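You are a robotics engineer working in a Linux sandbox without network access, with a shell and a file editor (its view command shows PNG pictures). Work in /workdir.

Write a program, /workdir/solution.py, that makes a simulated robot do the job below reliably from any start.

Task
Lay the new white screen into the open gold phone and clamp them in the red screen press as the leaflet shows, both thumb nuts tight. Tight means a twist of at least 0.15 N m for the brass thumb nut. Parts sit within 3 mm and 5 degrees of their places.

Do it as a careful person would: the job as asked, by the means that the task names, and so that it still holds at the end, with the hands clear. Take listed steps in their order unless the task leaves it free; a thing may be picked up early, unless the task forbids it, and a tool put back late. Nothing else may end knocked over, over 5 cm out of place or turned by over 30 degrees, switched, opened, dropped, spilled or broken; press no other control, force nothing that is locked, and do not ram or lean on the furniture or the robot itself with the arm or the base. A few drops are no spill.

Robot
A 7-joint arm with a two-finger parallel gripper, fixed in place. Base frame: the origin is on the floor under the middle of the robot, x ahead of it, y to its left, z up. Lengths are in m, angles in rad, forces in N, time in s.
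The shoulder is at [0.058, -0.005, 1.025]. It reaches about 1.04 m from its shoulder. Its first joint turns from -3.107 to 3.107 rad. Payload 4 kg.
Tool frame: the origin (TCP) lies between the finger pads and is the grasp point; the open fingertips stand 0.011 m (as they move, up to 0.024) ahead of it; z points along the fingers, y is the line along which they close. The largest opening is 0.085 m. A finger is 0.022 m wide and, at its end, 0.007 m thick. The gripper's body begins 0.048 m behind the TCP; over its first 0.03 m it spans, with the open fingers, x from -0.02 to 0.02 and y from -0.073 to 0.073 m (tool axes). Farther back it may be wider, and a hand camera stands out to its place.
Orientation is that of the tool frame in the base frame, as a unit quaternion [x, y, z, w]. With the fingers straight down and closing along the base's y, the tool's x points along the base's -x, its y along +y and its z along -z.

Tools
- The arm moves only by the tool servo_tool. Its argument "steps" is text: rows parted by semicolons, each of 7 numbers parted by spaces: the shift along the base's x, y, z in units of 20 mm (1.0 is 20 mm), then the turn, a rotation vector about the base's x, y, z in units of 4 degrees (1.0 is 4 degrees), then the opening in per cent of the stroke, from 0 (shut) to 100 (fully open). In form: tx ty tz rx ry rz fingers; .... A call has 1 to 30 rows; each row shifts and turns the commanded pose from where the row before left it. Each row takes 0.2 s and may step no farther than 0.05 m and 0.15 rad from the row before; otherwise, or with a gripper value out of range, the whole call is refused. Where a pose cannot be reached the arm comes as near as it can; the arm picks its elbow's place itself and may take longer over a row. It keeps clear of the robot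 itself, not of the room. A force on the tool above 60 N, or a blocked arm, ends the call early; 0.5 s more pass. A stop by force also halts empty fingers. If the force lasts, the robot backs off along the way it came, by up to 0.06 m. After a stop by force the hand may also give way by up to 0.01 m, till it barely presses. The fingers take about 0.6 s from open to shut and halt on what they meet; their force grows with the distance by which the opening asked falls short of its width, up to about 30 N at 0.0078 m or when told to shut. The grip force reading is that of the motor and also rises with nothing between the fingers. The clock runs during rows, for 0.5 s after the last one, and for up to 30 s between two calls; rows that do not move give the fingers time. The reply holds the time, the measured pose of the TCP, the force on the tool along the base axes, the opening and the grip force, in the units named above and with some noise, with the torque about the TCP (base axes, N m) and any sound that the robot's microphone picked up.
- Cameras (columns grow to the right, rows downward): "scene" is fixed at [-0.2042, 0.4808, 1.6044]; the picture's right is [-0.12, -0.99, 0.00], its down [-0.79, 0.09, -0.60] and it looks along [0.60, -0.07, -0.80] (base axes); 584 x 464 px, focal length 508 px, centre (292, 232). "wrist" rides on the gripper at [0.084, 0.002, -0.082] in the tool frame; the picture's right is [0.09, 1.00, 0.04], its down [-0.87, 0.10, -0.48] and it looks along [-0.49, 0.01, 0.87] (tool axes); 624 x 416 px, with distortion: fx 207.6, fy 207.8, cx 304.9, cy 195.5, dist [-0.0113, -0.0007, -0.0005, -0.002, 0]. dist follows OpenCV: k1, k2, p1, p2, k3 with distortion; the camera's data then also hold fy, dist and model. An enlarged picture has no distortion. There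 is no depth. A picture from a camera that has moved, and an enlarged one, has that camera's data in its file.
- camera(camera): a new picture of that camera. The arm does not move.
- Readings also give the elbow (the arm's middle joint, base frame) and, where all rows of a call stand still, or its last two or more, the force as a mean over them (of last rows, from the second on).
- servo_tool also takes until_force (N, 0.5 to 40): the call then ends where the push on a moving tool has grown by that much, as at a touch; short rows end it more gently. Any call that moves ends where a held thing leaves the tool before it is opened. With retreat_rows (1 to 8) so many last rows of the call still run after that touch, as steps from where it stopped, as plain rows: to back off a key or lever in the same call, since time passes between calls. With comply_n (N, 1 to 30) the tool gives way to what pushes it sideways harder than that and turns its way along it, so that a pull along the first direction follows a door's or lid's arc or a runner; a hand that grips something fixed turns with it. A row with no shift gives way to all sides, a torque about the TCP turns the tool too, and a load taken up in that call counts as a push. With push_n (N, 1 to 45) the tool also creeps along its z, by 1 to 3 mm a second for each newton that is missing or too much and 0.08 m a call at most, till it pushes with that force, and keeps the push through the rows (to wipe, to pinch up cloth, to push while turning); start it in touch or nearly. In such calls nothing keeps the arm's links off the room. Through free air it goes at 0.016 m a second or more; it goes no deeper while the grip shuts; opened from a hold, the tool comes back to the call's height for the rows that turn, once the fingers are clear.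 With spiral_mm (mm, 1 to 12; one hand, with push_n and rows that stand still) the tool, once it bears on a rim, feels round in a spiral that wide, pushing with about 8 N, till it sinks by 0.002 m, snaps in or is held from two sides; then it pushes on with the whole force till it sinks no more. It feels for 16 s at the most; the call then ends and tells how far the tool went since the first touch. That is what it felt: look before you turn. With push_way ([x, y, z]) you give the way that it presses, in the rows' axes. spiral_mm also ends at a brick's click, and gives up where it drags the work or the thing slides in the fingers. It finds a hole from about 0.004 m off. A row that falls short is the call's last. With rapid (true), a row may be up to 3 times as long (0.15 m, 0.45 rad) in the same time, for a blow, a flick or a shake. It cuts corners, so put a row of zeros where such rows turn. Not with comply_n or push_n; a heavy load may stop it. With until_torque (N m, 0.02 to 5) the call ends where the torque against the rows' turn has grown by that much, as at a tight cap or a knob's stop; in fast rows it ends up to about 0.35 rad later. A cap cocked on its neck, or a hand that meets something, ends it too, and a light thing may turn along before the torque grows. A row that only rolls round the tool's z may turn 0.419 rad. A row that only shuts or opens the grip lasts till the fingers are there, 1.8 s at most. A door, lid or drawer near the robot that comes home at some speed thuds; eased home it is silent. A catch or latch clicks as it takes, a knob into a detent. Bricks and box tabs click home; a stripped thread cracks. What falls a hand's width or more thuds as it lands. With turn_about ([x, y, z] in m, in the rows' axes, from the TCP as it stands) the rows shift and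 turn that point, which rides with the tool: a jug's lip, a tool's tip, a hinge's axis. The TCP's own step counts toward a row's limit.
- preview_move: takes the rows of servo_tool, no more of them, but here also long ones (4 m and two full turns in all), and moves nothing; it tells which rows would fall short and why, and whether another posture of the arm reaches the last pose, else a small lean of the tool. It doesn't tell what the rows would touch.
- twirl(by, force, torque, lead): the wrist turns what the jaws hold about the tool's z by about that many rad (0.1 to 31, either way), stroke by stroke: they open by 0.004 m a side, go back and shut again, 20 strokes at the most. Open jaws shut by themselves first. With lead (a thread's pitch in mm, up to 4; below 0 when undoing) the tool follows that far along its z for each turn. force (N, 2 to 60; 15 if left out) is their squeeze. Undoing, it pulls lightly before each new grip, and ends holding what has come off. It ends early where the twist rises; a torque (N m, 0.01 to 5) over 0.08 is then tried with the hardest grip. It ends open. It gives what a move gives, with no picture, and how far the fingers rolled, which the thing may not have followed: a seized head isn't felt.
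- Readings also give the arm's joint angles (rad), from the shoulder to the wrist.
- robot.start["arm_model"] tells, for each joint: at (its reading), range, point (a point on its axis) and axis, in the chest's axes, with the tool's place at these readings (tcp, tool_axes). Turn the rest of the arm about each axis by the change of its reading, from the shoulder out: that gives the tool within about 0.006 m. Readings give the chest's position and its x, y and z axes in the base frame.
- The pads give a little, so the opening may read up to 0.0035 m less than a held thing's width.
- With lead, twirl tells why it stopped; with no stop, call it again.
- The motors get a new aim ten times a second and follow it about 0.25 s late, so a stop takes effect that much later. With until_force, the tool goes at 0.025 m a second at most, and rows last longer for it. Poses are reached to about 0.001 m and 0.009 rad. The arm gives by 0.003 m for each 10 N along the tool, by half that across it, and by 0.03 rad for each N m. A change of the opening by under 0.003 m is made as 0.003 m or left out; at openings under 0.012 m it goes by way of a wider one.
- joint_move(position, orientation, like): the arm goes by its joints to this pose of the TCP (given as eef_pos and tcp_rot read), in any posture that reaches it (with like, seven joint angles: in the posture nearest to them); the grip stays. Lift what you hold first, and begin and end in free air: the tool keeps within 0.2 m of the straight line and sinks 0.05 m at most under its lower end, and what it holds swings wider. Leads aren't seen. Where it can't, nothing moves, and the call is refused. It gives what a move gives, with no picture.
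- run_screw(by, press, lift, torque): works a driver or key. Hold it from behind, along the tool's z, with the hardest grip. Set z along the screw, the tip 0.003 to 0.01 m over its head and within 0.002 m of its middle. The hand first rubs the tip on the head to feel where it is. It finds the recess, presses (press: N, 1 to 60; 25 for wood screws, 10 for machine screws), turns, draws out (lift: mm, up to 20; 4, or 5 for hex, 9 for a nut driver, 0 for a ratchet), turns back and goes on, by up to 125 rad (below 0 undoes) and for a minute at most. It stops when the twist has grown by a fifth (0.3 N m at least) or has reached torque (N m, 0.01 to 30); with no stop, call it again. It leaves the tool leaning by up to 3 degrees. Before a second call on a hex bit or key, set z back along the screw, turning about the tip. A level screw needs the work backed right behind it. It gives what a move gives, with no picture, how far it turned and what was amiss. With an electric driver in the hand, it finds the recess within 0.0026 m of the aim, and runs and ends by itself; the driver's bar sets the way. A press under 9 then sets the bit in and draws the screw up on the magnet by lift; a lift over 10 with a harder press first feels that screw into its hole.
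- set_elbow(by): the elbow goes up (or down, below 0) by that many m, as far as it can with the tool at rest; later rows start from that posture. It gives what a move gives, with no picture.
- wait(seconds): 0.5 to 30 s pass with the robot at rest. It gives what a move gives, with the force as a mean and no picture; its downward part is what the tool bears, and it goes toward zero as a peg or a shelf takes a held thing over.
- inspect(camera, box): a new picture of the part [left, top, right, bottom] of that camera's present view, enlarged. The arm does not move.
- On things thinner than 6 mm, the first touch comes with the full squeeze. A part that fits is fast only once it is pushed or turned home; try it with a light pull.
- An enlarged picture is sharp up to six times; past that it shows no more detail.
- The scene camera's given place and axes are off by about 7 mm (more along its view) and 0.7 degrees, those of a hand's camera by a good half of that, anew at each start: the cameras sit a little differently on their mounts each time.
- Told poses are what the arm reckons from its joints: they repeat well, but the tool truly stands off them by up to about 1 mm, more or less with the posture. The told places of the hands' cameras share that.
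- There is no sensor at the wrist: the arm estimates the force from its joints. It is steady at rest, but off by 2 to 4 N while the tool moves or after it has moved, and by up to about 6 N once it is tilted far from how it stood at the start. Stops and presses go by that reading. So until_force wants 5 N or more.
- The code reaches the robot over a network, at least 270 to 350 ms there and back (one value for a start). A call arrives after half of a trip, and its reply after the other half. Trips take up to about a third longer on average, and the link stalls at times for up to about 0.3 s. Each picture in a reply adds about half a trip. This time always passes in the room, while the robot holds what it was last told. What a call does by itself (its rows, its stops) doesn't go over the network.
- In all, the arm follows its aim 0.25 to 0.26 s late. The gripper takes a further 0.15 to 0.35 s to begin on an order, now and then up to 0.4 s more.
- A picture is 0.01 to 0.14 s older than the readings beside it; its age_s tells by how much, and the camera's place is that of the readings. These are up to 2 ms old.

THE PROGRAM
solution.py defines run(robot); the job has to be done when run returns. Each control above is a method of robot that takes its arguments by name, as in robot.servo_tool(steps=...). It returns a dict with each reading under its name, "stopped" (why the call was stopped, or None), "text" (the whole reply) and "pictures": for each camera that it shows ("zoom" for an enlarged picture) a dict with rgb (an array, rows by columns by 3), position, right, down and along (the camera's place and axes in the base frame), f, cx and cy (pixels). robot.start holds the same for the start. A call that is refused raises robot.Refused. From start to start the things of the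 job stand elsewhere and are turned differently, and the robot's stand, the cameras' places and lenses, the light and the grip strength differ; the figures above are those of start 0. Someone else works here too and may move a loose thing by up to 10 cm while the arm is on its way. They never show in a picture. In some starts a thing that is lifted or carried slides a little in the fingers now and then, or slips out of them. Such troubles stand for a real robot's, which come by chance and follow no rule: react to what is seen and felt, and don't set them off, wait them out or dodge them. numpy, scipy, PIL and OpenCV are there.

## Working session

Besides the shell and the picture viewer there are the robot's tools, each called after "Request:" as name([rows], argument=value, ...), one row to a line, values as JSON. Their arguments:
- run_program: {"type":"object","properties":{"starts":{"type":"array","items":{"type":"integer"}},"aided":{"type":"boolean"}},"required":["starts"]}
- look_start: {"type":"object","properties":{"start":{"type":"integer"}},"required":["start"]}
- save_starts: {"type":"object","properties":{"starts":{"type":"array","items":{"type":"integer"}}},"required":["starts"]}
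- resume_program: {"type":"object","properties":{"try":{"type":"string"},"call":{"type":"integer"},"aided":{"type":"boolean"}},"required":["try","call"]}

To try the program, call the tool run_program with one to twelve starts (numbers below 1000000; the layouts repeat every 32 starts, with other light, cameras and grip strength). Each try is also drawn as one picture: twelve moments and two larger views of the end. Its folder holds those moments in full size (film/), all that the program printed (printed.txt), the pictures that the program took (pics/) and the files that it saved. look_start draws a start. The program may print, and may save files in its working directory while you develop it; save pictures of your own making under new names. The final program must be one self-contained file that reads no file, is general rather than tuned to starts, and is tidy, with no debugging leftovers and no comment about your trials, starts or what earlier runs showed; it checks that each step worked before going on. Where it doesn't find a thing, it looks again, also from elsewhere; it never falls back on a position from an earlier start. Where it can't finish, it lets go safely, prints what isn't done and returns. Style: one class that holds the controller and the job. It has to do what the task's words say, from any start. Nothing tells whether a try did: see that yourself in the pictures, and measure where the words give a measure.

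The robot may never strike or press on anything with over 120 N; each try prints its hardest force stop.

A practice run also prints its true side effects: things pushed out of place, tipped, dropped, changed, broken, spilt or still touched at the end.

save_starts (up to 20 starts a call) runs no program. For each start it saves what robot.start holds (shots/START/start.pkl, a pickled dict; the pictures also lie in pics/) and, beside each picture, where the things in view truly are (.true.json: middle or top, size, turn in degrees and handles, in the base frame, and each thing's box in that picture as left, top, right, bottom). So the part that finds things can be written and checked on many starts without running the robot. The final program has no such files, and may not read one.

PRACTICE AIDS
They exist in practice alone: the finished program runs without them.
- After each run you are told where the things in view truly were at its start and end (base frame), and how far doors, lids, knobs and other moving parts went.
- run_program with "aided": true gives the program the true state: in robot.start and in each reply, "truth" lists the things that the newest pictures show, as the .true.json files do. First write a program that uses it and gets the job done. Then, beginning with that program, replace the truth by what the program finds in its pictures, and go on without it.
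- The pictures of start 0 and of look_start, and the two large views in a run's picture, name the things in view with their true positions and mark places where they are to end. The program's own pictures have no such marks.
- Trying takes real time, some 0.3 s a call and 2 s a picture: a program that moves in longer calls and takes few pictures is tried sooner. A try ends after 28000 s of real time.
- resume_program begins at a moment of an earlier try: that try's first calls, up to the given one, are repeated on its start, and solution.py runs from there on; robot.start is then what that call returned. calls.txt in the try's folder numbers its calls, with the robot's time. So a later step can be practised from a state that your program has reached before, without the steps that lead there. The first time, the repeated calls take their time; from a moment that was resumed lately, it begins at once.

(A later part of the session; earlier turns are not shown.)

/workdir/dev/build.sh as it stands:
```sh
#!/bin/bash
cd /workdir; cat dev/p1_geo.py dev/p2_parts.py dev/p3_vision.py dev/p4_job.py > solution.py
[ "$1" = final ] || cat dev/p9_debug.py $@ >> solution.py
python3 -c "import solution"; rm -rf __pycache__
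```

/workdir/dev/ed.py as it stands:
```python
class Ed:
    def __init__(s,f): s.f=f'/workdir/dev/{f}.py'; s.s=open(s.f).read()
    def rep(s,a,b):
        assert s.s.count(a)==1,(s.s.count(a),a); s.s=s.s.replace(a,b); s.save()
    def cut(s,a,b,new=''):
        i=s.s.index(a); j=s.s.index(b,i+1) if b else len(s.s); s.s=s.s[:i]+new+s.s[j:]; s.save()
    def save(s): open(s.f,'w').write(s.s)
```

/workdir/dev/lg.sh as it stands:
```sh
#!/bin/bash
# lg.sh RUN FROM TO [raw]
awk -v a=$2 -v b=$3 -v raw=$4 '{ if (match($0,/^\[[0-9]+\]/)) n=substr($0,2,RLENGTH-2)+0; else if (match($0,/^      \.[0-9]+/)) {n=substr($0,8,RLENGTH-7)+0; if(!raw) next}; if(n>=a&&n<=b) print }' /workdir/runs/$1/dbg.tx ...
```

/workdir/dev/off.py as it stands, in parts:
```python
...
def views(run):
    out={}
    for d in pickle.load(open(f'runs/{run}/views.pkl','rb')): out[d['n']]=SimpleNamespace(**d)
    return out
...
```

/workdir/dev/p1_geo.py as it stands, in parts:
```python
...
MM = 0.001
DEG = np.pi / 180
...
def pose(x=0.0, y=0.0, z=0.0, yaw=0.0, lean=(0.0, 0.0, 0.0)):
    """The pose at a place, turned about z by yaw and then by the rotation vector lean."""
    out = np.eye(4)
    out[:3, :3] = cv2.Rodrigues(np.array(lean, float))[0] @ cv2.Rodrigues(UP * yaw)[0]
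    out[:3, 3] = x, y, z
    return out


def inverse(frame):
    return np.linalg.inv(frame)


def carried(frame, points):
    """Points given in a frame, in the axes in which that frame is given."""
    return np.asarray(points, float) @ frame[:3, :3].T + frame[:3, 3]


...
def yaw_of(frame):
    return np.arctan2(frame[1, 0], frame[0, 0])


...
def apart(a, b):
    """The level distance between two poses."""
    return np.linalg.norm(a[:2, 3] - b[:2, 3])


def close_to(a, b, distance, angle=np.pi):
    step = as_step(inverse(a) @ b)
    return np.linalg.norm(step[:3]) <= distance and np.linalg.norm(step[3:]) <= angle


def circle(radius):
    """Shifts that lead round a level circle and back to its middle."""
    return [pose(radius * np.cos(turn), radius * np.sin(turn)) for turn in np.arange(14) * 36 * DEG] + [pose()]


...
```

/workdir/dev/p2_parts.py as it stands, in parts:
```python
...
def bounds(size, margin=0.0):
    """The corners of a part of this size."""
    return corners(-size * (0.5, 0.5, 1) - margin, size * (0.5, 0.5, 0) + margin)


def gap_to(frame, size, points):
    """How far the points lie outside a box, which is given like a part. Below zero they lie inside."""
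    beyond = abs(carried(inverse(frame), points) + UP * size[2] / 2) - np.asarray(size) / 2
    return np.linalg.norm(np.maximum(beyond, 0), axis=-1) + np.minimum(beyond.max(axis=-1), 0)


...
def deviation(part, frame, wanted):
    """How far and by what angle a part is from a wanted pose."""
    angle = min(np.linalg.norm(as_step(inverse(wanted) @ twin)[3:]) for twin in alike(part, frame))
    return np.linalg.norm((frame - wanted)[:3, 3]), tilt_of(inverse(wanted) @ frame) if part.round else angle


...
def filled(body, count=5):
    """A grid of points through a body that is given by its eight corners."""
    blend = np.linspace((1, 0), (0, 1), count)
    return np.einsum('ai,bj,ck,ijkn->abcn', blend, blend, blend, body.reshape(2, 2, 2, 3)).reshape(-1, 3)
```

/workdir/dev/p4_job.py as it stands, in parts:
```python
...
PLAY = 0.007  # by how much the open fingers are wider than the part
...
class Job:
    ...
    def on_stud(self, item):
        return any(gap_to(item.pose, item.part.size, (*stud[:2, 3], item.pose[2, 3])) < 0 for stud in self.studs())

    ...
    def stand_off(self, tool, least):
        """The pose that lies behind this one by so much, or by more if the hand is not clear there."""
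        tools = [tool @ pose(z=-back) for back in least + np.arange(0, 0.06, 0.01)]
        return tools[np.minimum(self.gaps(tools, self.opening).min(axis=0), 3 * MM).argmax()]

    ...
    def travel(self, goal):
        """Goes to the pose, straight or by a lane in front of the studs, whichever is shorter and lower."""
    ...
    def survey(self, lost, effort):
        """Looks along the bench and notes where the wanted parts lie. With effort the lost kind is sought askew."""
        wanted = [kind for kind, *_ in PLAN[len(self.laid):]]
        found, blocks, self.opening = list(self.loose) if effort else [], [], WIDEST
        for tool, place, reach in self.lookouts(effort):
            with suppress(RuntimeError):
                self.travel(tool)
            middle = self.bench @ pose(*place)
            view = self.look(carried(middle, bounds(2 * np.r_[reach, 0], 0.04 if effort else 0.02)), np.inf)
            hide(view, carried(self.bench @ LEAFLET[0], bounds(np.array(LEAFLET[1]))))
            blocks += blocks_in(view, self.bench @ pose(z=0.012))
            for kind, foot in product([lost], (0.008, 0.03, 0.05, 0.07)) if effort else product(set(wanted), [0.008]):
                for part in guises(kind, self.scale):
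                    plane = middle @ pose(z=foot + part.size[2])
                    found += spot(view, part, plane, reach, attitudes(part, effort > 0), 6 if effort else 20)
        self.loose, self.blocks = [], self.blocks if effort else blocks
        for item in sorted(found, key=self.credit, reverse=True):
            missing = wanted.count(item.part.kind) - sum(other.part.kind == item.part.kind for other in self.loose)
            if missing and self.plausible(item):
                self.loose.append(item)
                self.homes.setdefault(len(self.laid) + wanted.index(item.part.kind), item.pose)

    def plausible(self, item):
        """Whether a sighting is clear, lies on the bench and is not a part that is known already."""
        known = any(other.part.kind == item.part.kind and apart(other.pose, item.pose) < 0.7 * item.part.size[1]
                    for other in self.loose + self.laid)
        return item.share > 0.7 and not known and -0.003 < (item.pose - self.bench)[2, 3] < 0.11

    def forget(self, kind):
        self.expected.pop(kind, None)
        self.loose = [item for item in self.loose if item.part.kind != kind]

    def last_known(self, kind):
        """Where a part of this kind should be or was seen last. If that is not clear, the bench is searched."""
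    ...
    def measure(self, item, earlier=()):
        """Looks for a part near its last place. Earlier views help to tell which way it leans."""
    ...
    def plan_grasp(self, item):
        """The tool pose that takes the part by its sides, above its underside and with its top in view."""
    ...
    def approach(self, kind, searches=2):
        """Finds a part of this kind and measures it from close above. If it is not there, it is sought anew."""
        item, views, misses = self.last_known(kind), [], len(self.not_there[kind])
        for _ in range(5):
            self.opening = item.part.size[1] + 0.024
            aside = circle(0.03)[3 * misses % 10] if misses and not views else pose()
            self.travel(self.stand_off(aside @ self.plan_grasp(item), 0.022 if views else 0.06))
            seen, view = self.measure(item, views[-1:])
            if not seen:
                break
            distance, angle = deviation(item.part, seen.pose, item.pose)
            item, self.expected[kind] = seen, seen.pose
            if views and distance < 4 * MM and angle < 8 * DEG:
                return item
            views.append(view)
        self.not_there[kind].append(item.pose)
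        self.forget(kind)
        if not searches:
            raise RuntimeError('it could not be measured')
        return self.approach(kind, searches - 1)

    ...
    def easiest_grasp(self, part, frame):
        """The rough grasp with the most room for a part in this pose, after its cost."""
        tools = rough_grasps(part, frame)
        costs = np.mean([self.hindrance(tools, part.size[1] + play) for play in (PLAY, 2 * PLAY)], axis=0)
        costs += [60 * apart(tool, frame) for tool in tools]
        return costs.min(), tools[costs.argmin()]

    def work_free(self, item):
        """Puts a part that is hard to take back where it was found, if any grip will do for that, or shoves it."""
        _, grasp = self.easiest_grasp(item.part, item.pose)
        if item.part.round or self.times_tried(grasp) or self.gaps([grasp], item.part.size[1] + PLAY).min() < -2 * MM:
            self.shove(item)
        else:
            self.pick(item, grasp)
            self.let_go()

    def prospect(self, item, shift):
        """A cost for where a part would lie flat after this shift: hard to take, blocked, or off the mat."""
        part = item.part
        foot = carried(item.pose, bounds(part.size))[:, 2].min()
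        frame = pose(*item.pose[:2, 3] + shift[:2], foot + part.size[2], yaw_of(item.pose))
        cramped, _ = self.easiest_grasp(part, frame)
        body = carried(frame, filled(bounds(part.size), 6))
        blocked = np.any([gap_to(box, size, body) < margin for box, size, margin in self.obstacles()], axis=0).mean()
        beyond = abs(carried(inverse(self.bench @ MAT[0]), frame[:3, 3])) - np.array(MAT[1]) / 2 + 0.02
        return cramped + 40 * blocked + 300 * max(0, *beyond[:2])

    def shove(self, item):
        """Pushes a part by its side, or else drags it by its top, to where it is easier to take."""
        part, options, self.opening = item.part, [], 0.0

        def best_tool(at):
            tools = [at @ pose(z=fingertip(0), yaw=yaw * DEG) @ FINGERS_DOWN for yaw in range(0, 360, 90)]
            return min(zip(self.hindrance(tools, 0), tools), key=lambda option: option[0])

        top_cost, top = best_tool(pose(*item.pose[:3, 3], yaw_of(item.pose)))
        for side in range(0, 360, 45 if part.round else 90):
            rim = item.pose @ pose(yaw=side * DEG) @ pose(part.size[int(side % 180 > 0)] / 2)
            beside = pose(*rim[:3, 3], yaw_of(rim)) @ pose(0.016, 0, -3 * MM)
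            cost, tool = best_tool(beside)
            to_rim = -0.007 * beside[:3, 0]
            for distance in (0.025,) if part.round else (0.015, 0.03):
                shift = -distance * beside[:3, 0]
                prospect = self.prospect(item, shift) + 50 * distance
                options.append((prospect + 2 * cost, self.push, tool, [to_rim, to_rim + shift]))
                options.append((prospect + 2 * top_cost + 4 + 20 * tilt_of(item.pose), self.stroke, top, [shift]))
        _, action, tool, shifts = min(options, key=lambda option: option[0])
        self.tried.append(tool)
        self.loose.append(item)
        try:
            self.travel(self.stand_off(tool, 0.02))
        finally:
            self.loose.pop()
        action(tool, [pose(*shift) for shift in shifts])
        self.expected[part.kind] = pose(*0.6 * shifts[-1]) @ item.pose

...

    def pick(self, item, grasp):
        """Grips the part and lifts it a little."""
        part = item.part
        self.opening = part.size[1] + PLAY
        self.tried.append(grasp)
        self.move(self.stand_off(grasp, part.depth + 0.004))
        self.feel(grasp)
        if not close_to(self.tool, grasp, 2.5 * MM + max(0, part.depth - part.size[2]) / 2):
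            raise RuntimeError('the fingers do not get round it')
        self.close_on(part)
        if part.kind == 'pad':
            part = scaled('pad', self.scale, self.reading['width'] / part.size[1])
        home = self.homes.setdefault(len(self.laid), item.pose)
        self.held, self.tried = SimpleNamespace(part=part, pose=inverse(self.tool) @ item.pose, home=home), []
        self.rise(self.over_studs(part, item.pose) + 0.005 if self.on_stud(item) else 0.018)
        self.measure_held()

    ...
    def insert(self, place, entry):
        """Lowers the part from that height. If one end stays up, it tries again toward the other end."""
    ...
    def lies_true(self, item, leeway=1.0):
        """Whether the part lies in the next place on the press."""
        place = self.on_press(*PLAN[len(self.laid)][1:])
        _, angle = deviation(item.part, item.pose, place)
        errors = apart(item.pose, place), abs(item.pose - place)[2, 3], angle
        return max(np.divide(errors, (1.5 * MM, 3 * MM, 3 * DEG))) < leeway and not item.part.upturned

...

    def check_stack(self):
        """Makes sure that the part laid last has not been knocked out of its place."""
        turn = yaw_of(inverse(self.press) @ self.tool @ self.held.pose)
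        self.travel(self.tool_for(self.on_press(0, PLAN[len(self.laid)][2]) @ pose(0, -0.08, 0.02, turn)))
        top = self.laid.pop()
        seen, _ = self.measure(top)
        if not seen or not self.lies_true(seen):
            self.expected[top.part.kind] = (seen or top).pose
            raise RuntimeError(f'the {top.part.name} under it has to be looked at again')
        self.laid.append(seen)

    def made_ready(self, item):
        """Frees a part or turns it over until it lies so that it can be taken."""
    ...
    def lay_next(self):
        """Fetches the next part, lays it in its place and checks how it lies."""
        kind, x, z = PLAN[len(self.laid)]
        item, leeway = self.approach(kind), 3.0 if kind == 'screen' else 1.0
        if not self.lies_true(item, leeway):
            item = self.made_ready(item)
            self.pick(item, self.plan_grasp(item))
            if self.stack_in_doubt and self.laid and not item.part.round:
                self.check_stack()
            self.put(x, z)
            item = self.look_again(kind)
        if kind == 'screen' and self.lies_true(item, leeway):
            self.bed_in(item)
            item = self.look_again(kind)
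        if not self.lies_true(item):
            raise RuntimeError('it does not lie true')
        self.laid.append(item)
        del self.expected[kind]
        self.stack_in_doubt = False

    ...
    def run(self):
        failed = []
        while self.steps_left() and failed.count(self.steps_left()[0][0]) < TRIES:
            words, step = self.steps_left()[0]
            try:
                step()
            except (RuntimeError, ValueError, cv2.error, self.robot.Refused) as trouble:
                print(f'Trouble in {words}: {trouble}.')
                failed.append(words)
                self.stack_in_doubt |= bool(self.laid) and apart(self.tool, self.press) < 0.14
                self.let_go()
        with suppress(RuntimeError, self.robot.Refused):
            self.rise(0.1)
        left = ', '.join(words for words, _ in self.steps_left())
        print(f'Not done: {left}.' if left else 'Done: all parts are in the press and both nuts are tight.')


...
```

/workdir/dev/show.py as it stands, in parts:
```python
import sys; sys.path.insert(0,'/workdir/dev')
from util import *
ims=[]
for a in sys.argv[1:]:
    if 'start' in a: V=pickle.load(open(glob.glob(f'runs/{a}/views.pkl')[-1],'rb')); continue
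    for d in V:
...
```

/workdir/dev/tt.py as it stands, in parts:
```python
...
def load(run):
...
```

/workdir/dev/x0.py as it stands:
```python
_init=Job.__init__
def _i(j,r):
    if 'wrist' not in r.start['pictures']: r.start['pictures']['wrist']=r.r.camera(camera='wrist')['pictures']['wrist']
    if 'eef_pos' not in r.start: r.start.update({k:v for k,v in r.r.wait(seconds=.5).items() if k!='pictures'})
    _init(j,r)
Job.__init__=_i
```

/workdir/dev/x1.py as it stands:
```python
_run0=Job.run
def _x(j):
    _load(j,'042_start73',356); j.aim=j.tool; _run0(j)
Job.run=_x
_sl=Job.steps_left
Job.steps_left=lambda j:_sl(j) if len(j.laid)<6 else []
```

```bash
cd /workdir; dev/lg.sh 044_start73 356 900 | grep -v '^ ' | head -120
```

```text
[356] -- lay_next bar
[362] survey ('bar', 0) 
[370] survey ('bar', 1) 
[373] measure bar [ -1.5 -75. 4.3 -28.7 2.5 180. ] q0.90
[375] measure bar [ -1.1 -75.6 -0.1 -29.5 0.3 180. ] q0.99
[377] measure bar [ -1.1 -75.6 -0.2 -29.7 0.1 180. ] q1.00
[377] -- work_free 
[381] FAIL pick the fingers do not get round it
[383] -- lay_next bar
[385] measure bar [ -1.3 -75.9 -1. -30.3 -0.5 -179.9] q1.00
[387] measure bar [ -1.2 -76.5 -1.4 -30.7 -0.8 -179.8] q0.94
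[387] -- work_free 
[390] FAIL pick the fingers do not get round it
[392] -- lay_next bar
[394] measure None
[400] survey ('bar', 0) 
[408] survey ('bar', 1) 
[428] survey ('bar', 2) 
[429] > | None
[431] measure bar [-273.5 -135.5 75.1 -0.1 0.2 -180. ] q0.80
[433] measure bar [-299.3 -136.9 84. 32.3 -0. -180. ] q0.72
[435] measure None
[441] survey ('bar', 0) 
[449] survey ('bar', 1) 
[469] survey ('bar', 2) 
[471] measure bar [-260.9 -155.4 77.3 15.8 0.5 -179.9] q0.72
[473] measure bar [-261.3 -159.8 73.5 -1.2 -0.3 179.9] q0.72
[475] measure bar [-290.8 -148.4 85. 41. 0.6 179.9] q0.73
[477] measure None
[477] FAIL approach it could not be measured
[479] -- lay_next bar
[485] survey ('bar', 0) 
[493] survey ('bar', 1) 
[506] > | None
[514] survey ('bar', 2) 
[516] measure bar [-247.2 -160.7 75. 16.4 0. -180. ] q0.76
[518] measure bar [-267.1 -168.4 90.1 -18.8 -0.2 179.9] q0.73
[520] measure bar [-263. -133.6 89.8 -31.3 0.1 180. ] q0.72
[522] measure None
[528] survey ('bar', 0) 
[536] survey ('bar', 1) 
[556] survey ('bar', 2) 
[558] measure bar [-279.4 -148.8 72.4 15.8 0.4 -179.9] q0.78
[560] measure bar [-305.2 -161.2 81.4 45.2 0.8 180. ] q0.73
[562] measure None
[568] survey ('bar', 0) 
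[576] survey ('bar', 1) 
[589] > | None
[597] survey ('bar', 2) 
[600] measure bar [ 60.4 -166.6 80.9 -13.1 -0.6 179.7] q0.76
[602] measure None
[602] FAIL approach it could not be measured
[604] -- lay_next bar
[610] survey ('bar', 0) 
[618] survey ('bar', 1) 
[638] survey ('bar', 2) 
[640] measure bar [-253.5 -170.5 79.1 5. 1. -179.7] q0.75
[642] measure bar [-277.1 -160.8 88. 44.3 0.7 179.9] q0.74
[644] measure None
[650] survey ('bar', 0) 
[651] > | None
[659] survey ('bar', 1) 
[672] > | None
[680] survey ('bar', 2) 
[682] measure bar [-269.3 -148.7 73. -0. 0.4 -179.9] q0.79
[684] measure bar [-288. -144.5 90.6 42.8 0.5 179.9] q0.72
[686] measure None
[692] survey ('bar', 0) 
[700] survey ('bar', 1) 
[713] > | None
[721] survey ('bar', 2) 
[723] measure bar [-271.7 -162.7 75.4 15.9 -0.2 180. ] q0.84
[725] measure bar [-274.9 -163.5 69.8 30. 0.7 -179.9] q0.71
[727] measure bar [-286.6 -186.4 86.4 -15.2 0. -180. ] q0.71
[729] measure None
[729] FAIL approach it could not be measured
[731] -- lay_next bar
[732] > | None
[738] survey ('bar', 0) 
[746] survey ('bar', 1) 
[766] survey ('bar', 2) 
[769] measure bar [ 90.5 -172. 90.6 -15.9 -0. -180. ] q0.78
[771] measure None
[777] survey ('bar', 0) 
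[785] survey ('bar', 1) 
[805] survey ('bar', 2) 
[807] measure bar [-256.9 -152.2 74.8 0.8 0.6 -179.8] q0.76
[809] measure bar [-248. -143.6 67.2 -0.4 -0.2 180. ] q0.70
[811] measure bar [-231.9 -138.9 68.2 -14.4 0.3 -179.9] q0.71
[813] measure bar [-263.5 -125. 68.4 14.4 0.2 180. ] q0.74
[814] > | None
[816] measure None
[822] survey ('bar', 0) 
[830] survey ('bar', 1) 
[850] survey ('bar', 2) 
[853] measure bar [ 58.2 -150.8 89. 48.3 0.9 179.7] q0.80
[854] FAIL move the arm does not reach there
[856] -- lay_next bar
[857] FAIL move the arm does not reach there
[859] -- lay_next bar
[861] > | None
[862] FAIL move the arm does not reach there
[864] -- lay_next bar
[865] FAIL move the arm does not reach there
[867] -- lay_next bar
[868] FAIL move the arm does not reach there
[870] -- lay_next bar
[871] FAIL move the arm does not reach there
[873] -- lay_next bar
[874] > | None
[875] FAIL move the arm does not reach there
[880] END 5854.5 cpu 3806
```

View /workdir/runs/044_start73/film.png

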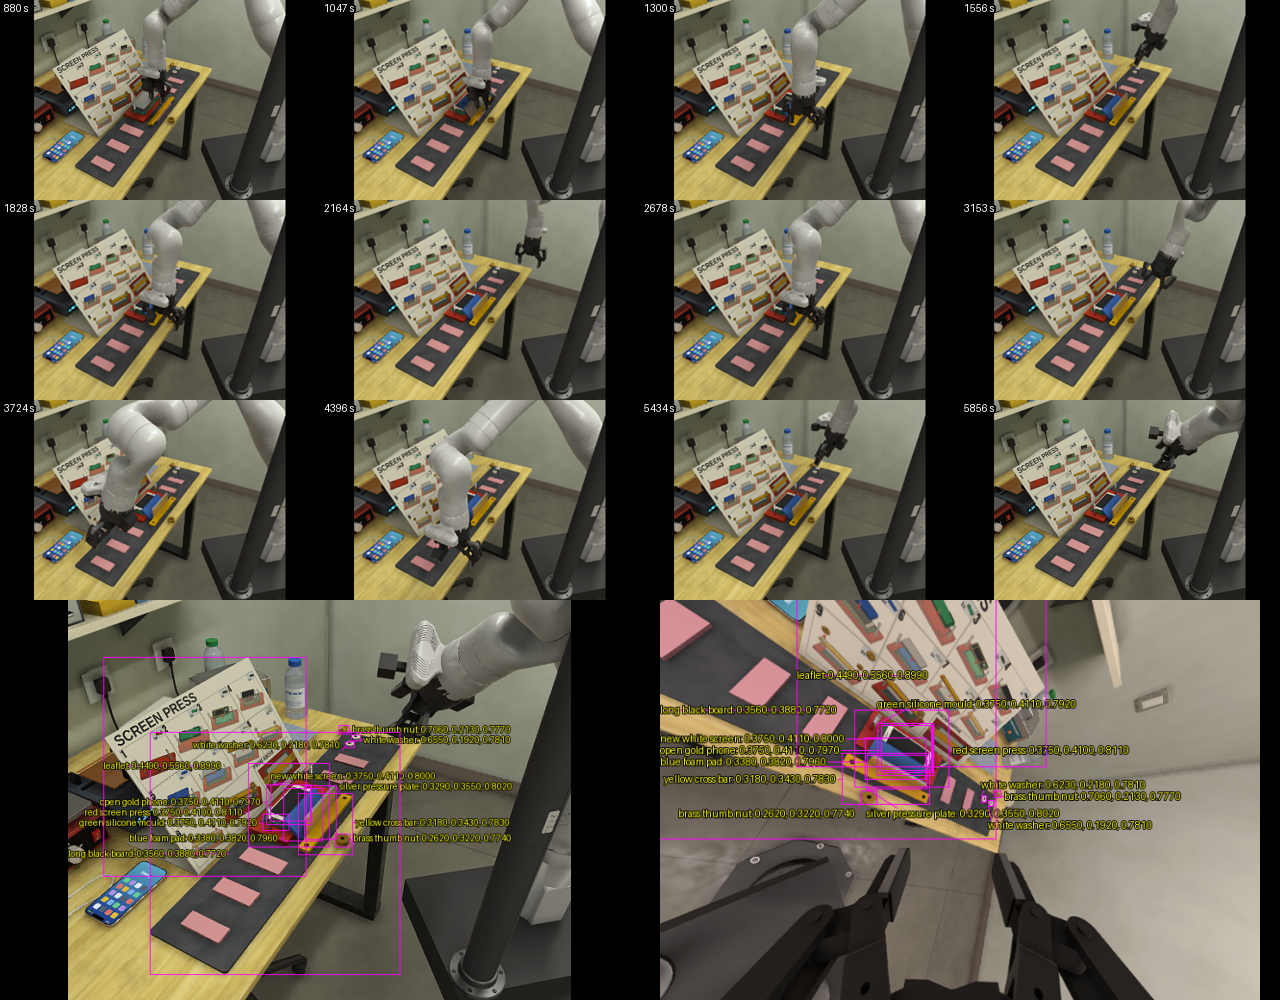

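```bash
cd /workdir; dev/lg.sh 044_start73 376 394 raw; python3 dev/show.py 044_start73 377 385 387 394 raw
```

```text
 .376 t1043.2 p[350.4 382.1 854.9] F[-1.9, -0.8, -0.8] w49.3 g0.1
[377] measure bar [ -1.1 -75.6 -0.2 -29.7 0.1 180. ] q1.00
[377] -- work_free 
 .378 t1046.9 p[324. 350.2 811.3] F[-1.1, -2.2, 1.1] w31.9 g0.2
 .379 {'until_force': 6.0} t1048.9 p[323.9 350.7 807.6] F[-1.8, -2.1, -0.3] w32.3 g0.1
 .380 {'until_force': 6.0} t1050.8 p[323.6 350. 804.1] F[-1.5, -3.1, -1.2] w32.8 g0.1
 .381 {'until_force': 8.0} t1052.3 p[324.2 350.7 803.2] F[-3.2, -4.5, 6.0] w32.8 g0.0
[381] FAIL pick the fingers do not get round it
 .382 t1054.9 p[322. 348.5 803.1] F[-4.1, -5.5, 0.7] w45.1 g0.0
 .383 t1057.2 p[323.9 350.8 824. ] F[-0.3, -1.2, -2.9] w44.9 g0.0
[383] -- lay_next bar
 .384 t1060.8 p[360.3 378.6 862.2] F[-1.6, -1.6, -2.7] w48.8 g0.1
[385] measure bar [ -1.3 -75.9 -1. -30.3 -0.5 -179.9] q1.00
 .386 t1064.0 p[346.8 392.1 862.1] F[-1.1, -2.0, -1.7] w48.8 g0.0
[387] measure bar [ -1.2 -76.5 -1.4 -30.7 -0.8 -179.8] q0.94
[387] -- work_free 
 .388 t1067.9 p[305.5 362.5 808.7] F[-2.0, -2.6, -1.8] w32.8 g1.4
 .389 {'until_force': 6.0} t1069.1 p[305.5 362.6 809.8] F[-1.5, -2.6, -0.1] w32.3 g0.1
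 .390 {'until_force': 6.0} t1070.3 p[305.6 362.9 810.9] F[-1.0, -2.6, -0.1] w32.3 g0.1
[390] FAIL pick the fingers do not get round it
 .391 t1072.0 p[306.2 363.5 811.8] F[-0.8, -1.4, 0.1] w44.4 g0.1
 .392 t1074.3 p[306.5 363.6 835.5] F[-0.9, -0.7, -2.3] w44.4 g0.1
[392] -- lay_next bar
 .393 t1077.7 p[360.2 380. 859.5] F[-1.0, -0.2, -0.5] w49.5 g0.0
[394] measure None
```

View /workdir/v/a.png

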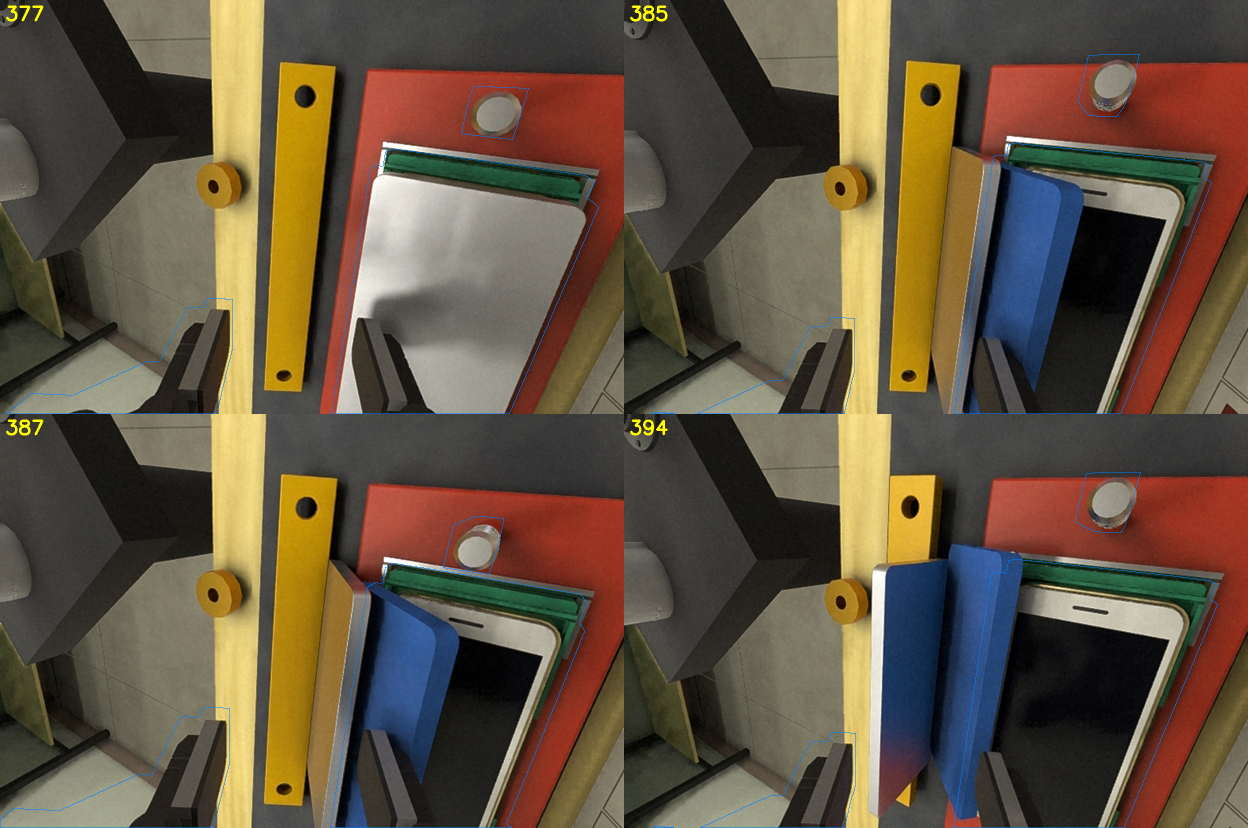

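```bash
cd /workdir; python3 - <<'E'
import sys; sys.path.insert(0,'dev')
from ed import Ed
e=Ed('p4_job')
e.rep('''        return item.share > 0.7 and not known and -0.003 < (item.pose - self.bench)[2, 3] < 0.11
''','''        highest = 0.11 if apart(item.pose, self.press) < 0.12 else 0.06
        return item.share > 0.7 and not known and -0.003 < (item.pose - self.bench)[2, 3] < highest
''')
e.rep('''            self.travel(self.stand_off(aside @ self.plan_grasp(item), 0.022 if views else 0.06))
''','''            with suppress(RuntimeError):
                self.travel(self.stand_off(aside @ self.plan_grasp(item), 0.022 if views else 0.06))
''')
e.rep('''        _, grasp = self.easiest_grasp(item.part, item.pose)
''','''        self.doubt_stack()
        _, grasp = self.easiest_grasp(item.part, item.pose)
''')
e.cut('''    def check_stack(self):''','''        turn = yaw_of(inverse(self.press) @ self.tool @ self.held.pose)''','''    def doubt_stack(self):
        """Notes that the loose layers on the press may have been knocked, if the hand is near them."""
        if self.laid and not self.on_stud(self.laid[-1]) and apart(self.tool, self.press) < 0.14:
            self.stack_in_doubt = True

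    def touches_stack(self, item):
        top = self.laid[-1]
        return gap_to(top.pose, top.part.size, carried(item.pose, filled(bounds(item.part.size), 15))).min() < 6 * MM

    def check_stack(self):
        """Holds the part aside and makes sure that the one laid last has not been knocked out of its place."""
''')
e.rep('''        if not self.lies_true(item, leeway):
            item = self.made_ready(item)
            self.pick(item, self.plan_grasp(item))
            if self.stack_in_doubt and self.laid and not item.part.round:
''','''        if self.stack_in_doubt and self.laid and not self.touches_stack(item):
            # The step before is taken up again, so that the hand does not work beside a knocked stack.
            top = self.laid.pop()
            self.expected = {top.part.kind: top.pose}
            self.loose.append(item)
            return
        if not self.lies_true(item, leeway):
            item = self.made_ready(item)
            self.pick(item, self.plan_grasp(item))
            if self.stack_in_doubt and self.laid:
''')
e.rep('''                self.stack_in_doubt |= bool(self.laid) and apart(self.tool, self.press) < 0.14
''','''                self.doubt_stack()
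''')
E
dev/lg.sh 042_start73 320 358 | grep -v '^ ' | head -40
```

```text
[323] survey ('plate', 0) 
[325] measure plate [161.7 -27.6 -1.3 -0.1 0.1 105.7] q1.00
[327] measure plate [161.9 -27.8 -1.1 0.1 -0.1 105.7] q1.00
[333] measure_held plate [ 0. -0.3 6.2 0.6 -0.2 -0. ] q0.98 w60.1/59.9
[335] measure_held plate [ 0. -0.4 6.5 2.7 0.2 -0.1] q0.88 w60.1/59.9
[339] feel [ 0.1 0.3 31.2 -0.3 -0.1 -179.8] False [-0.6, -1.5, 2.8]
[340] measure_held plate [ 0.1 -0.2 6.1 0.7 0.1 -0.2] q1.00 w60.1/59.9
[343] measure plate [ 0. 0.2 30.6 -0.2 0. 0.2] q0.99
[343] -- lay_next bar
[345] measure bar [ 0.1 -87.2 1. -0.1 0.2 179.9] q1.00
[347] measure bar [ 0.2 -87.3 0.9 -0.2 0.1 179.9] q1.00
[353] measure_held bar [-0.5 -0.5 7.1 -0.3 0.3 0. ] q0.99 w25.5/25.6
[353] DROP bar [ 0.4 -54.5 42.4 -0. 0. 179.9]
[354] FAIL travel it slipped from the fingers
[356] -- lay_next bar
```

```bash
cd /workdir; cat >> dev/x1.py <<'E'
TRIES=5
E
dev/build.sh dev/x0.py dev/x1.py
```

```text
(no output)
```

Request:
resume_program(try="042_start73", call=356, aided=true)

```text
start 73: the program ran to its end; ended at 3559 s after 457 calls; force stops 0; side effects: none; picture: runs/045_start73/film.png
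truly, at the start (base frame, m): green silicone mould middle [0.233, 0.488, 0.783], turned 51.0 degrees; open gold phone middle [0.564, 0.219, 0.782], turned 78.0 degrees; new white screen middle [0.094, 0.6, 0.78], turned 38.0 degrees; blue foam pad middle [0.176, 0.555, 0.783], turned -124.0 degrees; silver pressure plate middle [0.481, 0.286, 0.781], turned 66.0 degrees; yellow cross bar middle [0.319, 0.342, 0.783], turned -39.0 degrees; white washer middle [0.623, 0.218, 0.781], turned 135.0 degrees; white washer middle [0.655, 0.192, 0.781], turned -29.0 degrees; brass thumb nut middle [0.707, 0.212, 0.777], turned -157.0 degrees; brass thumb nut middle [0.262, 0.322, 0.774], turned -99.0 degrees
truly, at the end (base frame, m): green silicone mould middle [0.375, 0.41, 0.792], turned 141.0 degrees; open gold phone middle [0.375, 0.411, 0.797], turned -39.0 degrees; new white screen middle [0.375, 0.411, 0.8], turned -39.0 degrees; blue foam pad middle [0.36, 0.391, 0.813], turned -39.0 degrees; silver pressure plate middle [0.346, 0.375, 0.797], turned 141.0 degrees; yellow cross bar middle [0.324, 0.35, 0.782], turned -39.0 degrees; white washer middle [0.623, 0.218, 0.781], turned 135.0 degrees; white washer middle [0.655, 0.192, 0.781], turned -29.0 degrees; brass thumb nut middle [0.706, 0.213, 0.777], turned -164.0 degrees; brass thumb nut middle [0.262, 0.322, 0.774], turned -99.0 degrees; white phone middle [0.207, 0.742, 0.77], turned 51.0 degrees; long black board middle [0.356, 0.388, 0.772], turned -39.0 degrees; red screen press middle [0.375, 0.41, 0.811], turned -39.0 degrees
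truly, parts that move: warming plate switch turns from -14 (shut) to 14 (open) degrees: -14 at the start, -14 to -14 on the way, -14 at the end; warming plate dial turns from 0 (shut) to 180 (open) degrees: 142.3 at the start, 142.3 to 142.3 on the way, 142.3 at the end; tester contact lid turns from 0 (shut) to 105 (open) degrees: -0 at the start, -0 to -0 on the way, -0 at the end; white phone side key slides from 0 (shut) to 1 (open) mm: -0 at the start, -0 to -0 on the way, -0 at the end
Trouble in laying the cross bar: the fingers do not get round it.
Trouble in laying the pressure plate: the foam pad under it has to be looked at again.
Trouble in laying the cross bar: the fingers do not get round it.
Trouble in laying the new screen: it is nowhere to be seen.
Trouble in laying the new screen: it is nowhere to be seen.
Trouble in laying the new screen: it could not be measured.
Trouble in laying the new screen: it is nowhere to be seen.
Trouble in laying the new screen: it is nowhere to be seen.
Not done: laying the new screen, laying the foam pad, laying the pressure plate, laying the cross bar, laying the left washer, laying the right washer, laying the left thumb nut, laying the right thumb nut, tightening the thumb nuts.
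```

```bash
cd /workdir; dev/lg.sh 045_start73 356 900 | grep -v '^ ' | head -120
```

```text
[356] -- lay_next bar
[362] survey ('bar', 0) 
[370] survey ('bar', 1) 
[373] measure bar [ -0.9 -76.3 2.6 -16. 1.7 179.9] q0.80
[375] measure bar [ -0.4 -76.1 2.4 -17.6 2. 179.8] q0.79
[375] -- lay_next plate
[377] measure plate [ 0.3 -0.1 30.5 -0.2 -0.1 -179.8] q1.00
[379] measure plate [ 0.2 0.5 30.7 -0.2 0. -179.8] q1.00
[379] -- lay_next bar
[388] survey ('bar', 1) 
[391] measure bar [ -0.4 -76.1 2.4 -16.5 2. 179.9] q0.79
[393] measure bar [ -0.4 -76.1 2.2 -17.2 1.5 179.9] q0.79
[396] FAIL pick the fingers do not get round it
[398] -- lay_next bar
[400] measure bar [ -3.7 -75.5 3.4 -29.3 1.4 -180. ] q0.89
[402] measure bar [ -1.2 -75.4 -0.1 -29.6 0.1 -180. ] q0.99
[404] measure bar [ -1. -75.6 -0.2 -29.7 0.1 180. ] q0.99
[404] -- lay_next plate
[406] measure plate [ -0. 4.4 30.7 -0.2 -0.1 179.9] q1.00
[408] measure plate [ 0. 4.4 30.7 -0.2 0. 179.9] q1.00
[414] measure_held plate [ 0.3 -0.2 6.9 -0. 0.2 -0.1] q1.00 w60.1/59.9
[416] measure pad [ 0.6 1.7 22.7 0.9 0.1 -180. ] q0.98
[416] FAIL lay_next the foam pad under it has to be looked at again
[419] measure_held plate [ 0.2 -0.3 7.1 -0.1 0.1 0. ] q0.98 w60.1/59.9
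[422] feel [161.1 -28.1 -0.8 0. -0.2 105.8] True [-0.4, 0.0, 0.3]
[424] -- lay_next pad
[426] measure pad [ 0.3 0.5 24.7 -0. 0.2 -180. ] q0.89
[428] measure pad [ 0.4 0.6 24. -0.1 -0.1 180. ] q0.99
[428] -- lay_next plate
[430] measure plate [161. -28. -1.5 -0.1 -0.2 105.9] q1.00
[432] measure plate [161.2 -27.8 -1. 0. -0. 105.8] q1.00
[438] measure_held plate [-0.5 -0.4 6. -0.1 0. -0.3] q0.98 w60.1/59.9
[440] measure_held plate [-0.3 -0.8 6.7 1.9 0.4 -0.3] q0.87 w60.1/59.9
[442] measure_held plate [-0.6 -0.8 7.3 3.9 0.6 -0.4] q0.82 w60.1/59.9
[446] feel [ 0.4 -0.2 32.7 -0.1 -0.1 179.8] False [-1.0, -2.2, 1.3]
[447] measure_held plate [-0.6 -0.3 6.4 0.4 0.5 -0.2] q1.00 w60.1/59.9
[450] measure plate [ 0.3 -0.6 30.6 -0.2 0. -180. ] q0.99
[450] -- lay_next bar
[452] measure bar [ -1. -75.6 -0.4 -29.7 0.1 180. ] q1.00
[454] measure bar [ -0.9 -75.6 -0.5 -29.8 0.1 -180. ] q1.00
[454] -- work_free 
[457] FAIL pick the fingers do not get round it
[459] -- lay_next bar
[461] measure bar [ -1.3 -76. -1. -30.3 -0.5 -179.9] q0.99
[463] measure bar [ -1.2 -76. -0.8 -30.5 -0.6 -179.9] q0.98
[463] -- lay_next plate
[465] measure None
[471] survey ('plate', 0) 
[479] survey ('plate', 1) 
[481] measure plate [-166.7 -22.7 12.6 -0.1 0.5 90. ] q0.85
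[483] measure plate [-146.1 -5.4 15.4 -26.9 2.4 90.4] q0.71
[485] measure plate [-140.8 -0.1 25.4 0.7 0. 90. ] q0.78
[487] measure plate [-140.7 -2.1 25.8 0.8 0. 90. ] q0.76
[487] -- lay_next pad
[489] measure None
[495] survey ('pad', 0) 
[503] survey ('pad', 1) 
[506] measure pad [-351.8 145.4 6.7 2.4 0.5 -179.8] q0.81
[507] > | None
[509] measure pad [-349.4 148.6 5.3 0.1 0.2 -179.9] q1.00
[510] > | None
[512] measure pad [-346. 149.5 10.8 0.1 2. -179.9] q0.81
[514] measure pad [-345.3 149.5 11.1 -0.1 2.2 -180. ] q0.82
[514] -- lay_next screen
[516] measure None
[522] survey ('screen', 0) 
[530] survey ('screen', 1) 
[550] survey ('screen', 2) 
[550] FAIL approach it is nowhere to be seen
[552] -- lay_next screen
[558] survey ('screen', 0) 
[566] survey ('screen', 1) 
[586] survey ('screen', 2) 
[588] measure screen [ -0.9 1.2 17.2 -0.4 0.2 180. ] q0.72
[590] measure None
[596] survey ('screen', 0) 
[604] survey ('screen', 1) 
[624] survey ('screen', 2) 
[624] FAIL approach it is nowhere to be seen
[626] -- lay_next screen
[632] survey ('screen', 0) 
[640] survey ('screen', 1) 
[660] survey ('screen', 2) 
[662] measure None
[668] survey ('screen', 0) 
[676] survey ('screen', 1) 
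[696] survey ('screen', 2) 
[698] measure None
[704] survey ('screen', 0) 
[712] survey ('screen', 1) 
[725] > | None
[733] survey ('screen', 2) 
[735] measure None
[735] FAIL approach it could not be measured
[737] -- lay_next screen
[743] survey ('screen', 0) 
[751] survey ('screen', 1) 
[771] survey ('screen', 2) 
[771] FAIL approach it is nowhere to be seen
[773] -- lay_next screen
[779] survey ('screen', 0) 
[787] survey ('screen', 1) 
[807] survey ('screen', 2) 
[807] FAIL approach it is nowhere to be seen
[812] END 3557.6 cpu 1680
```

```bash
cd /workdir; dev/lg.sh 045_start73 392 399 raw; dev/lg.sh 045_start73 453 460 raw; python3 dev/show.py 045_start73 393 404 465 487
```

```text
 .392 t1216.1 p[341.1 364.3 855.8] F[-0.7, -1.2, -0.9] w49.3 g0.2
[393] measure bar [ -0.4 -76.1 2.2 -17.2 1.5 179.9] q0.79
 .394 t1230.0 p[334.1 358.5 825.1] F[0.3, -0.1, -0.8] w32.3 g0.1
 .395 {'until_force': 6.0} t1233.1 p[330.5 354.9 809.8] F[-0.6, 0.0, -1.8] w32.3 g0.1
 .396 {'until_force': 6.0} t1234.6 p[330.5 354.9 809.7] F[-1.3, -0.2, -1.4] w31.9 g0.0
[396] FAIL pick the fingers do not get round it
 .397 t1236.2 p[330.8 356.2 811. ] F[-1.2, -2.8, 1.7] w44.0 g0.1
 .398 t1238.5 p[336. 360.7 832.7] F[-1.2, -0.7, -2.9] w44.0 g0.0
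[398] -- lay_next bar
 .399 t1241.7 p[313. 390.9 860.3] F[0.5, -1.1, -0.7] w49.3 g0.1
 .453 t1373.6 p[350.9 382.2 853.6] F[-0.1, 0.4, -1.0] w49.3 g0.1
[454] measure bar [ -0.9 -75.6 -0.5 -29.8 0.1 -180. ] q1.00
[454] -- work_free 
 .455 t1377.3 p[323.9 349.5 809.7] F[-0.8, -1.5, -0.1] w31.9 g0.1
 .456 {'until_force': 6.0} t1379.1 p[324.6 350.4 807.8] F[-2.3, -2.8, -1.2] w32.3 g0.0
 .457 {'until_force': 6.0} t1380.7 p[324.3 350. 807.6] F[-2.4, -2.0, -1.2] w32.3 g0.2
[457] FAIL pick the fingers do not get round it
 .458 t1382.4 p[324.2 349.3 808.1] F[-3.3, -2.4, -0.8] w45.1 g0.0
 .459 t1384.7 p[324.5 349.5 832.1] F[0.9, -1.5, -2.1] w44.4 g0.1
[459] -- lay_next bar
 .460 t1388.3 p[360.7 379.7 861.3] F[-1.8, -1.9, -1.2] w49.3 g0.0
```

View /workdir/v/a.png

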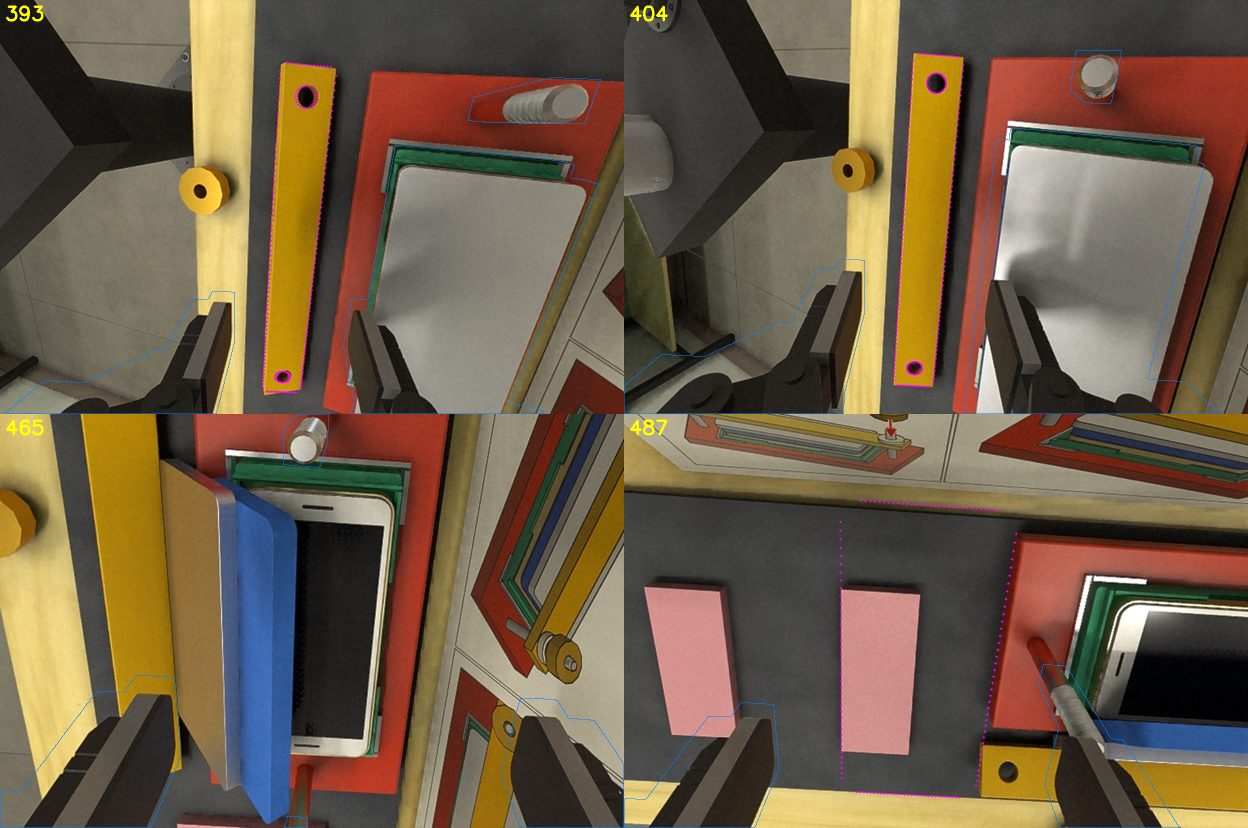

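```bash
cd /workdir; python3 - <<'E'
import re,glob,collections,json,numpy as np
np.set_printoptions(suppress=True,precision=2,linewidth=200)
d=collections.defaultdict(list)
for f in glob.glob('runs/04[01]_*/dbg.txt')+glob.glob('runs/03[3-6]_*/dbg.txt'):
    for l in open(f):
        m=re.match(r'\[\d+\] measure (\w+) \[(.*)\] q([\d.]+)',l)
        if m:
            p=np.array(m[2].split(),float); d[m[1],'laid' if abs(p[1])<5 and abs(p[0])<100 else 'loose'].append(float(m[3]))
for k in sorted(d): print(k,len(d[k]),np.percentile(d[k],[0,5,25,50]))
P=[]
for f in sorted(glob.glob('shots/*/pics/*scene.true.json')):
    T=json.load(open(f)); T=T if isinstance(T,list) else T.get('things',T)
    g=lambda n:[t for t in T if t['name']==n]
    try:
        b=g('yellow cross bar')[0]; w=g('white phone')[0]
    except Exception as e: continue
    P.append((f,b,w))
print(len(P)); print(P[:1])
for f in sorted(glob.glob('runs/0[34]*/truth.pkl'))[:60]:
    import pickle
    T=pickle.load(open(f,'rb')); w=p=None
    for n,_,ts in T:
        for t in ts:
            if t['name']=='white phone': w=t
            if t['name']=='red screen press': p=t
    if w and p:
        k=[k for k in p if 'turn' in k or 'yaw' in k][0]; a=np.radians(p[k]); D=np.array(w['centre'][:2])-p['centre'][:2]
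        print(f[5:16],(np.array([[np.cos(a),np.sin(a)],[-np.sin(a),np.cos(a)]])@D*1e3).round(),end='; ')
E
```

```text
('bar', 'laid') 14 [0.93 0.93 0.94 0.97]
('bar', 'loose') 26 [0.97 0.98 1.   1.  ]
('mould', 'laid') 14 [0.9  0.91 0.92 0.94]
('mould', 'loose') 34 [0.94 0.96 0.99 1.  ]
('nut', 'laid') 24 [0.96 0.96 0.99 1.  ]
('nut', 'loose') 79 [0.71 0.82 1.   1.  ]
('pad', 'laid') 21 [0.85 0.89 0.92 0.95]
('pad', 'loose') 95 [0.81 0.82 0.82 0.83]
('phone', 'laid') 14 [0.98 0.98 0.98 1.  ]
('phone', 'loose') 44 [0.91 0.95 0.99 1.  ]
('plate', 'laid') 13 [0.99 0.99 0.99 1.  ]
('plate', 'loose') 36 [0.99 1.   1.   1.  ]
('screen', 'laid') 27 [0.89 0.92 0.99 1.  ]
('screen', 'loose') 34 [0.88 0.9  0.94 0.98]
('washer', 'laid') 29 [0.92 0.94 1.   1.  ]
('washer', 'loose') 58 [0.96 0.99 1.   1.  ]
2
[('shots/16/pics/000_scene.true.json', {'name': 'yellow cross bar', 'centre': [0.261, 0.391, 0.782], 'size': [0.188, 0.024, 0.008], 'yaw': -38.0, 'tilt': 0, 'foot_top_z': [0.778, 0.786], 'box': [261, 186, 327, 264]}, {'name': 'white phone', 'centre': [0.141, 0.788, 0.769], 'size': [0.072, 0.007, 0.147], 'yaw': 52.0, 'tilt': 90, 'foot_top_z': [0.765, 0.773], 'box': [273, 55, 315, 98]})]
030_start1/ [-339.  154.]; 030_start10 [-339.  152.]; 030_start11 [-340.  151.]; 030_start15 [-340.  153.]; 030_start3/ [-340.  150.]; 030_start7/ [-341.  149.]; 033_start14 [-341.  149.]; 033_start4/ [-339.  153.]; 036_start18 [-341.  151.]; 036_start19 [-341.  147.]; 037_start19 [-339.  153.]; 038_start19 [-338.  153.]; 039_start19 [-338.  153.]; 040_start21 [-341.  149.]; 040_start31 [-340.  153.]; 040_start36 [-339.  153.]; 041_start20 [-340.  150.]; 041_start23 [-340.  151.]; 041_start25 [-340.  151.]; 041_start26 [-341.  150.]; 041_start27 [-340.  151.]; 041_start29 [-339.  152.]; 041_start30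 [-340.  152.]; 041_start35 [-340.  150.]; 042_start73 [-339.  154.]; 043_start73 [-339.  152.]; 044_start73 [-339.  152.]; 045_start73 [-339.  152.]; 
```

```bash
cd /workdir; grep -c 'measure pad' runs/03[3-6]_*/dbg.txt runs/04[012]*/dbg.txt | tr '\n' ' '; grep -l 'measure pad \[-3[45]' runs/*/dbg.txt; python3 - <<'E'
import sys; sys.path.insert(0,'dev')
from ed import Ed
e=Ed('p4_job')
e.cut('''        highest = 0.11 if apart''','''    def forget''','''        _, back, height = (inverse(self.bench) @ item.pose)[:3, 3]
        highest = 0.11 if apart(item.pose, self.press) < 0.12 else 0.06
        return item.share > 0.7 and not known and -0.003 < height < highest and (item.part.round or back < 0.11)

''')
e.rep('''lies on the bench and is not a part''','''lies in the work area and is not a part''')
e.cut('''        item, views, misses = self.last_known(kind), [], len(self.not_there[kind])''','''            views.append(view)''','''        item, views, misses = self.last_known(kind), [], len(self.not_there[kind])
        unclear = misses > 0
        for count in range(6):
            self.opening = item.part.size[1] + 0.024
            aside = circle(0.035)[3 * (misses + count) % 10] if unclear else pose()
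            with suppress(RuntimeError):
                self.travel(self.stand_off(aside @ self.plan_grasp(item), 0.022 if views else 0.06))
            seen, view = self.measure(item, views[-2:])
            if not seen:
                break
            distance, angle = deviation(item.part, seen.pose, item.pose)
            item, self.expected[kind], unclear = seen, seen.pose, seen.share < 0.85
            if count >= (3 if unclear else 1) and distance < 4 * MM and angle < 8 * DEG:
                return item
''')
e.rep('''        """Finds a part of this kind and measures it from close above. If it is not there, it is sought anew."""''',
'''        """Measures a part from close above, and from the sides if it is unclear. If it is gone, it is sought anew."""''')
e.rep('''        part = item.part
        self.opening = part.size[1] + PLAY
        self.tried.append(grasp)
''','''        part = item.part
        self.tried.append(grasp)
        self.hover(item, grasp)
        self.opening = part.size[1] + PLAY
''')
e.cut('''        self.loose.append(item)
        try:''','''        action(tool,''','''        self.hover(item, tool)
''')
e.rep('''    def pick(self, item, grasp):''','''    def hover(self, item, tool):
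        """Goes to just behind the pose, keeping clear of the part that is to be handled there."""
        goal = self.stand_off(tool, 0.022)
        self.loose.append(item)
        try:
            if not close_to(self.aim, goal, 0.008, 10 * DEG):
                self.travel(goal)
        finally:
            self.loose.pop()

    def pick(self, item, grasp):''')
E
dev/build.sh dev/x0.py dev/x1.py
```

```text
runs/033_start14/dbg.txt:10 runs/033_start4/dbg.txt:3 runs/034_start14/dbg.txt:24 runs/035_start15/dbg.txt:36 runs/036_start18/dbg.txt:0 runs/036_start19/dbg.txt:11 runs/040_start21/dbg.txt:3 runs/040_start31/dbg.txt:3 runs/040_start36/dbg.txt:3 runs/041_start20/dbg.txt:3 runs/041_start23/dbg.txt:5 runs/041_start25/dbg.txt:3 runs/041_start26/dbg.txt:3 runs/041_start27/dbg.txt:3 runs/041_start29/dbg.txt:3 runs/041_start30/dbg.txt:0 runs/041_start35/dbg.txt:3 runs/042_start30/dbg.txt:35 runs/042_start73/dbg.txt:9 runs/045_start73/dbg.txt
```

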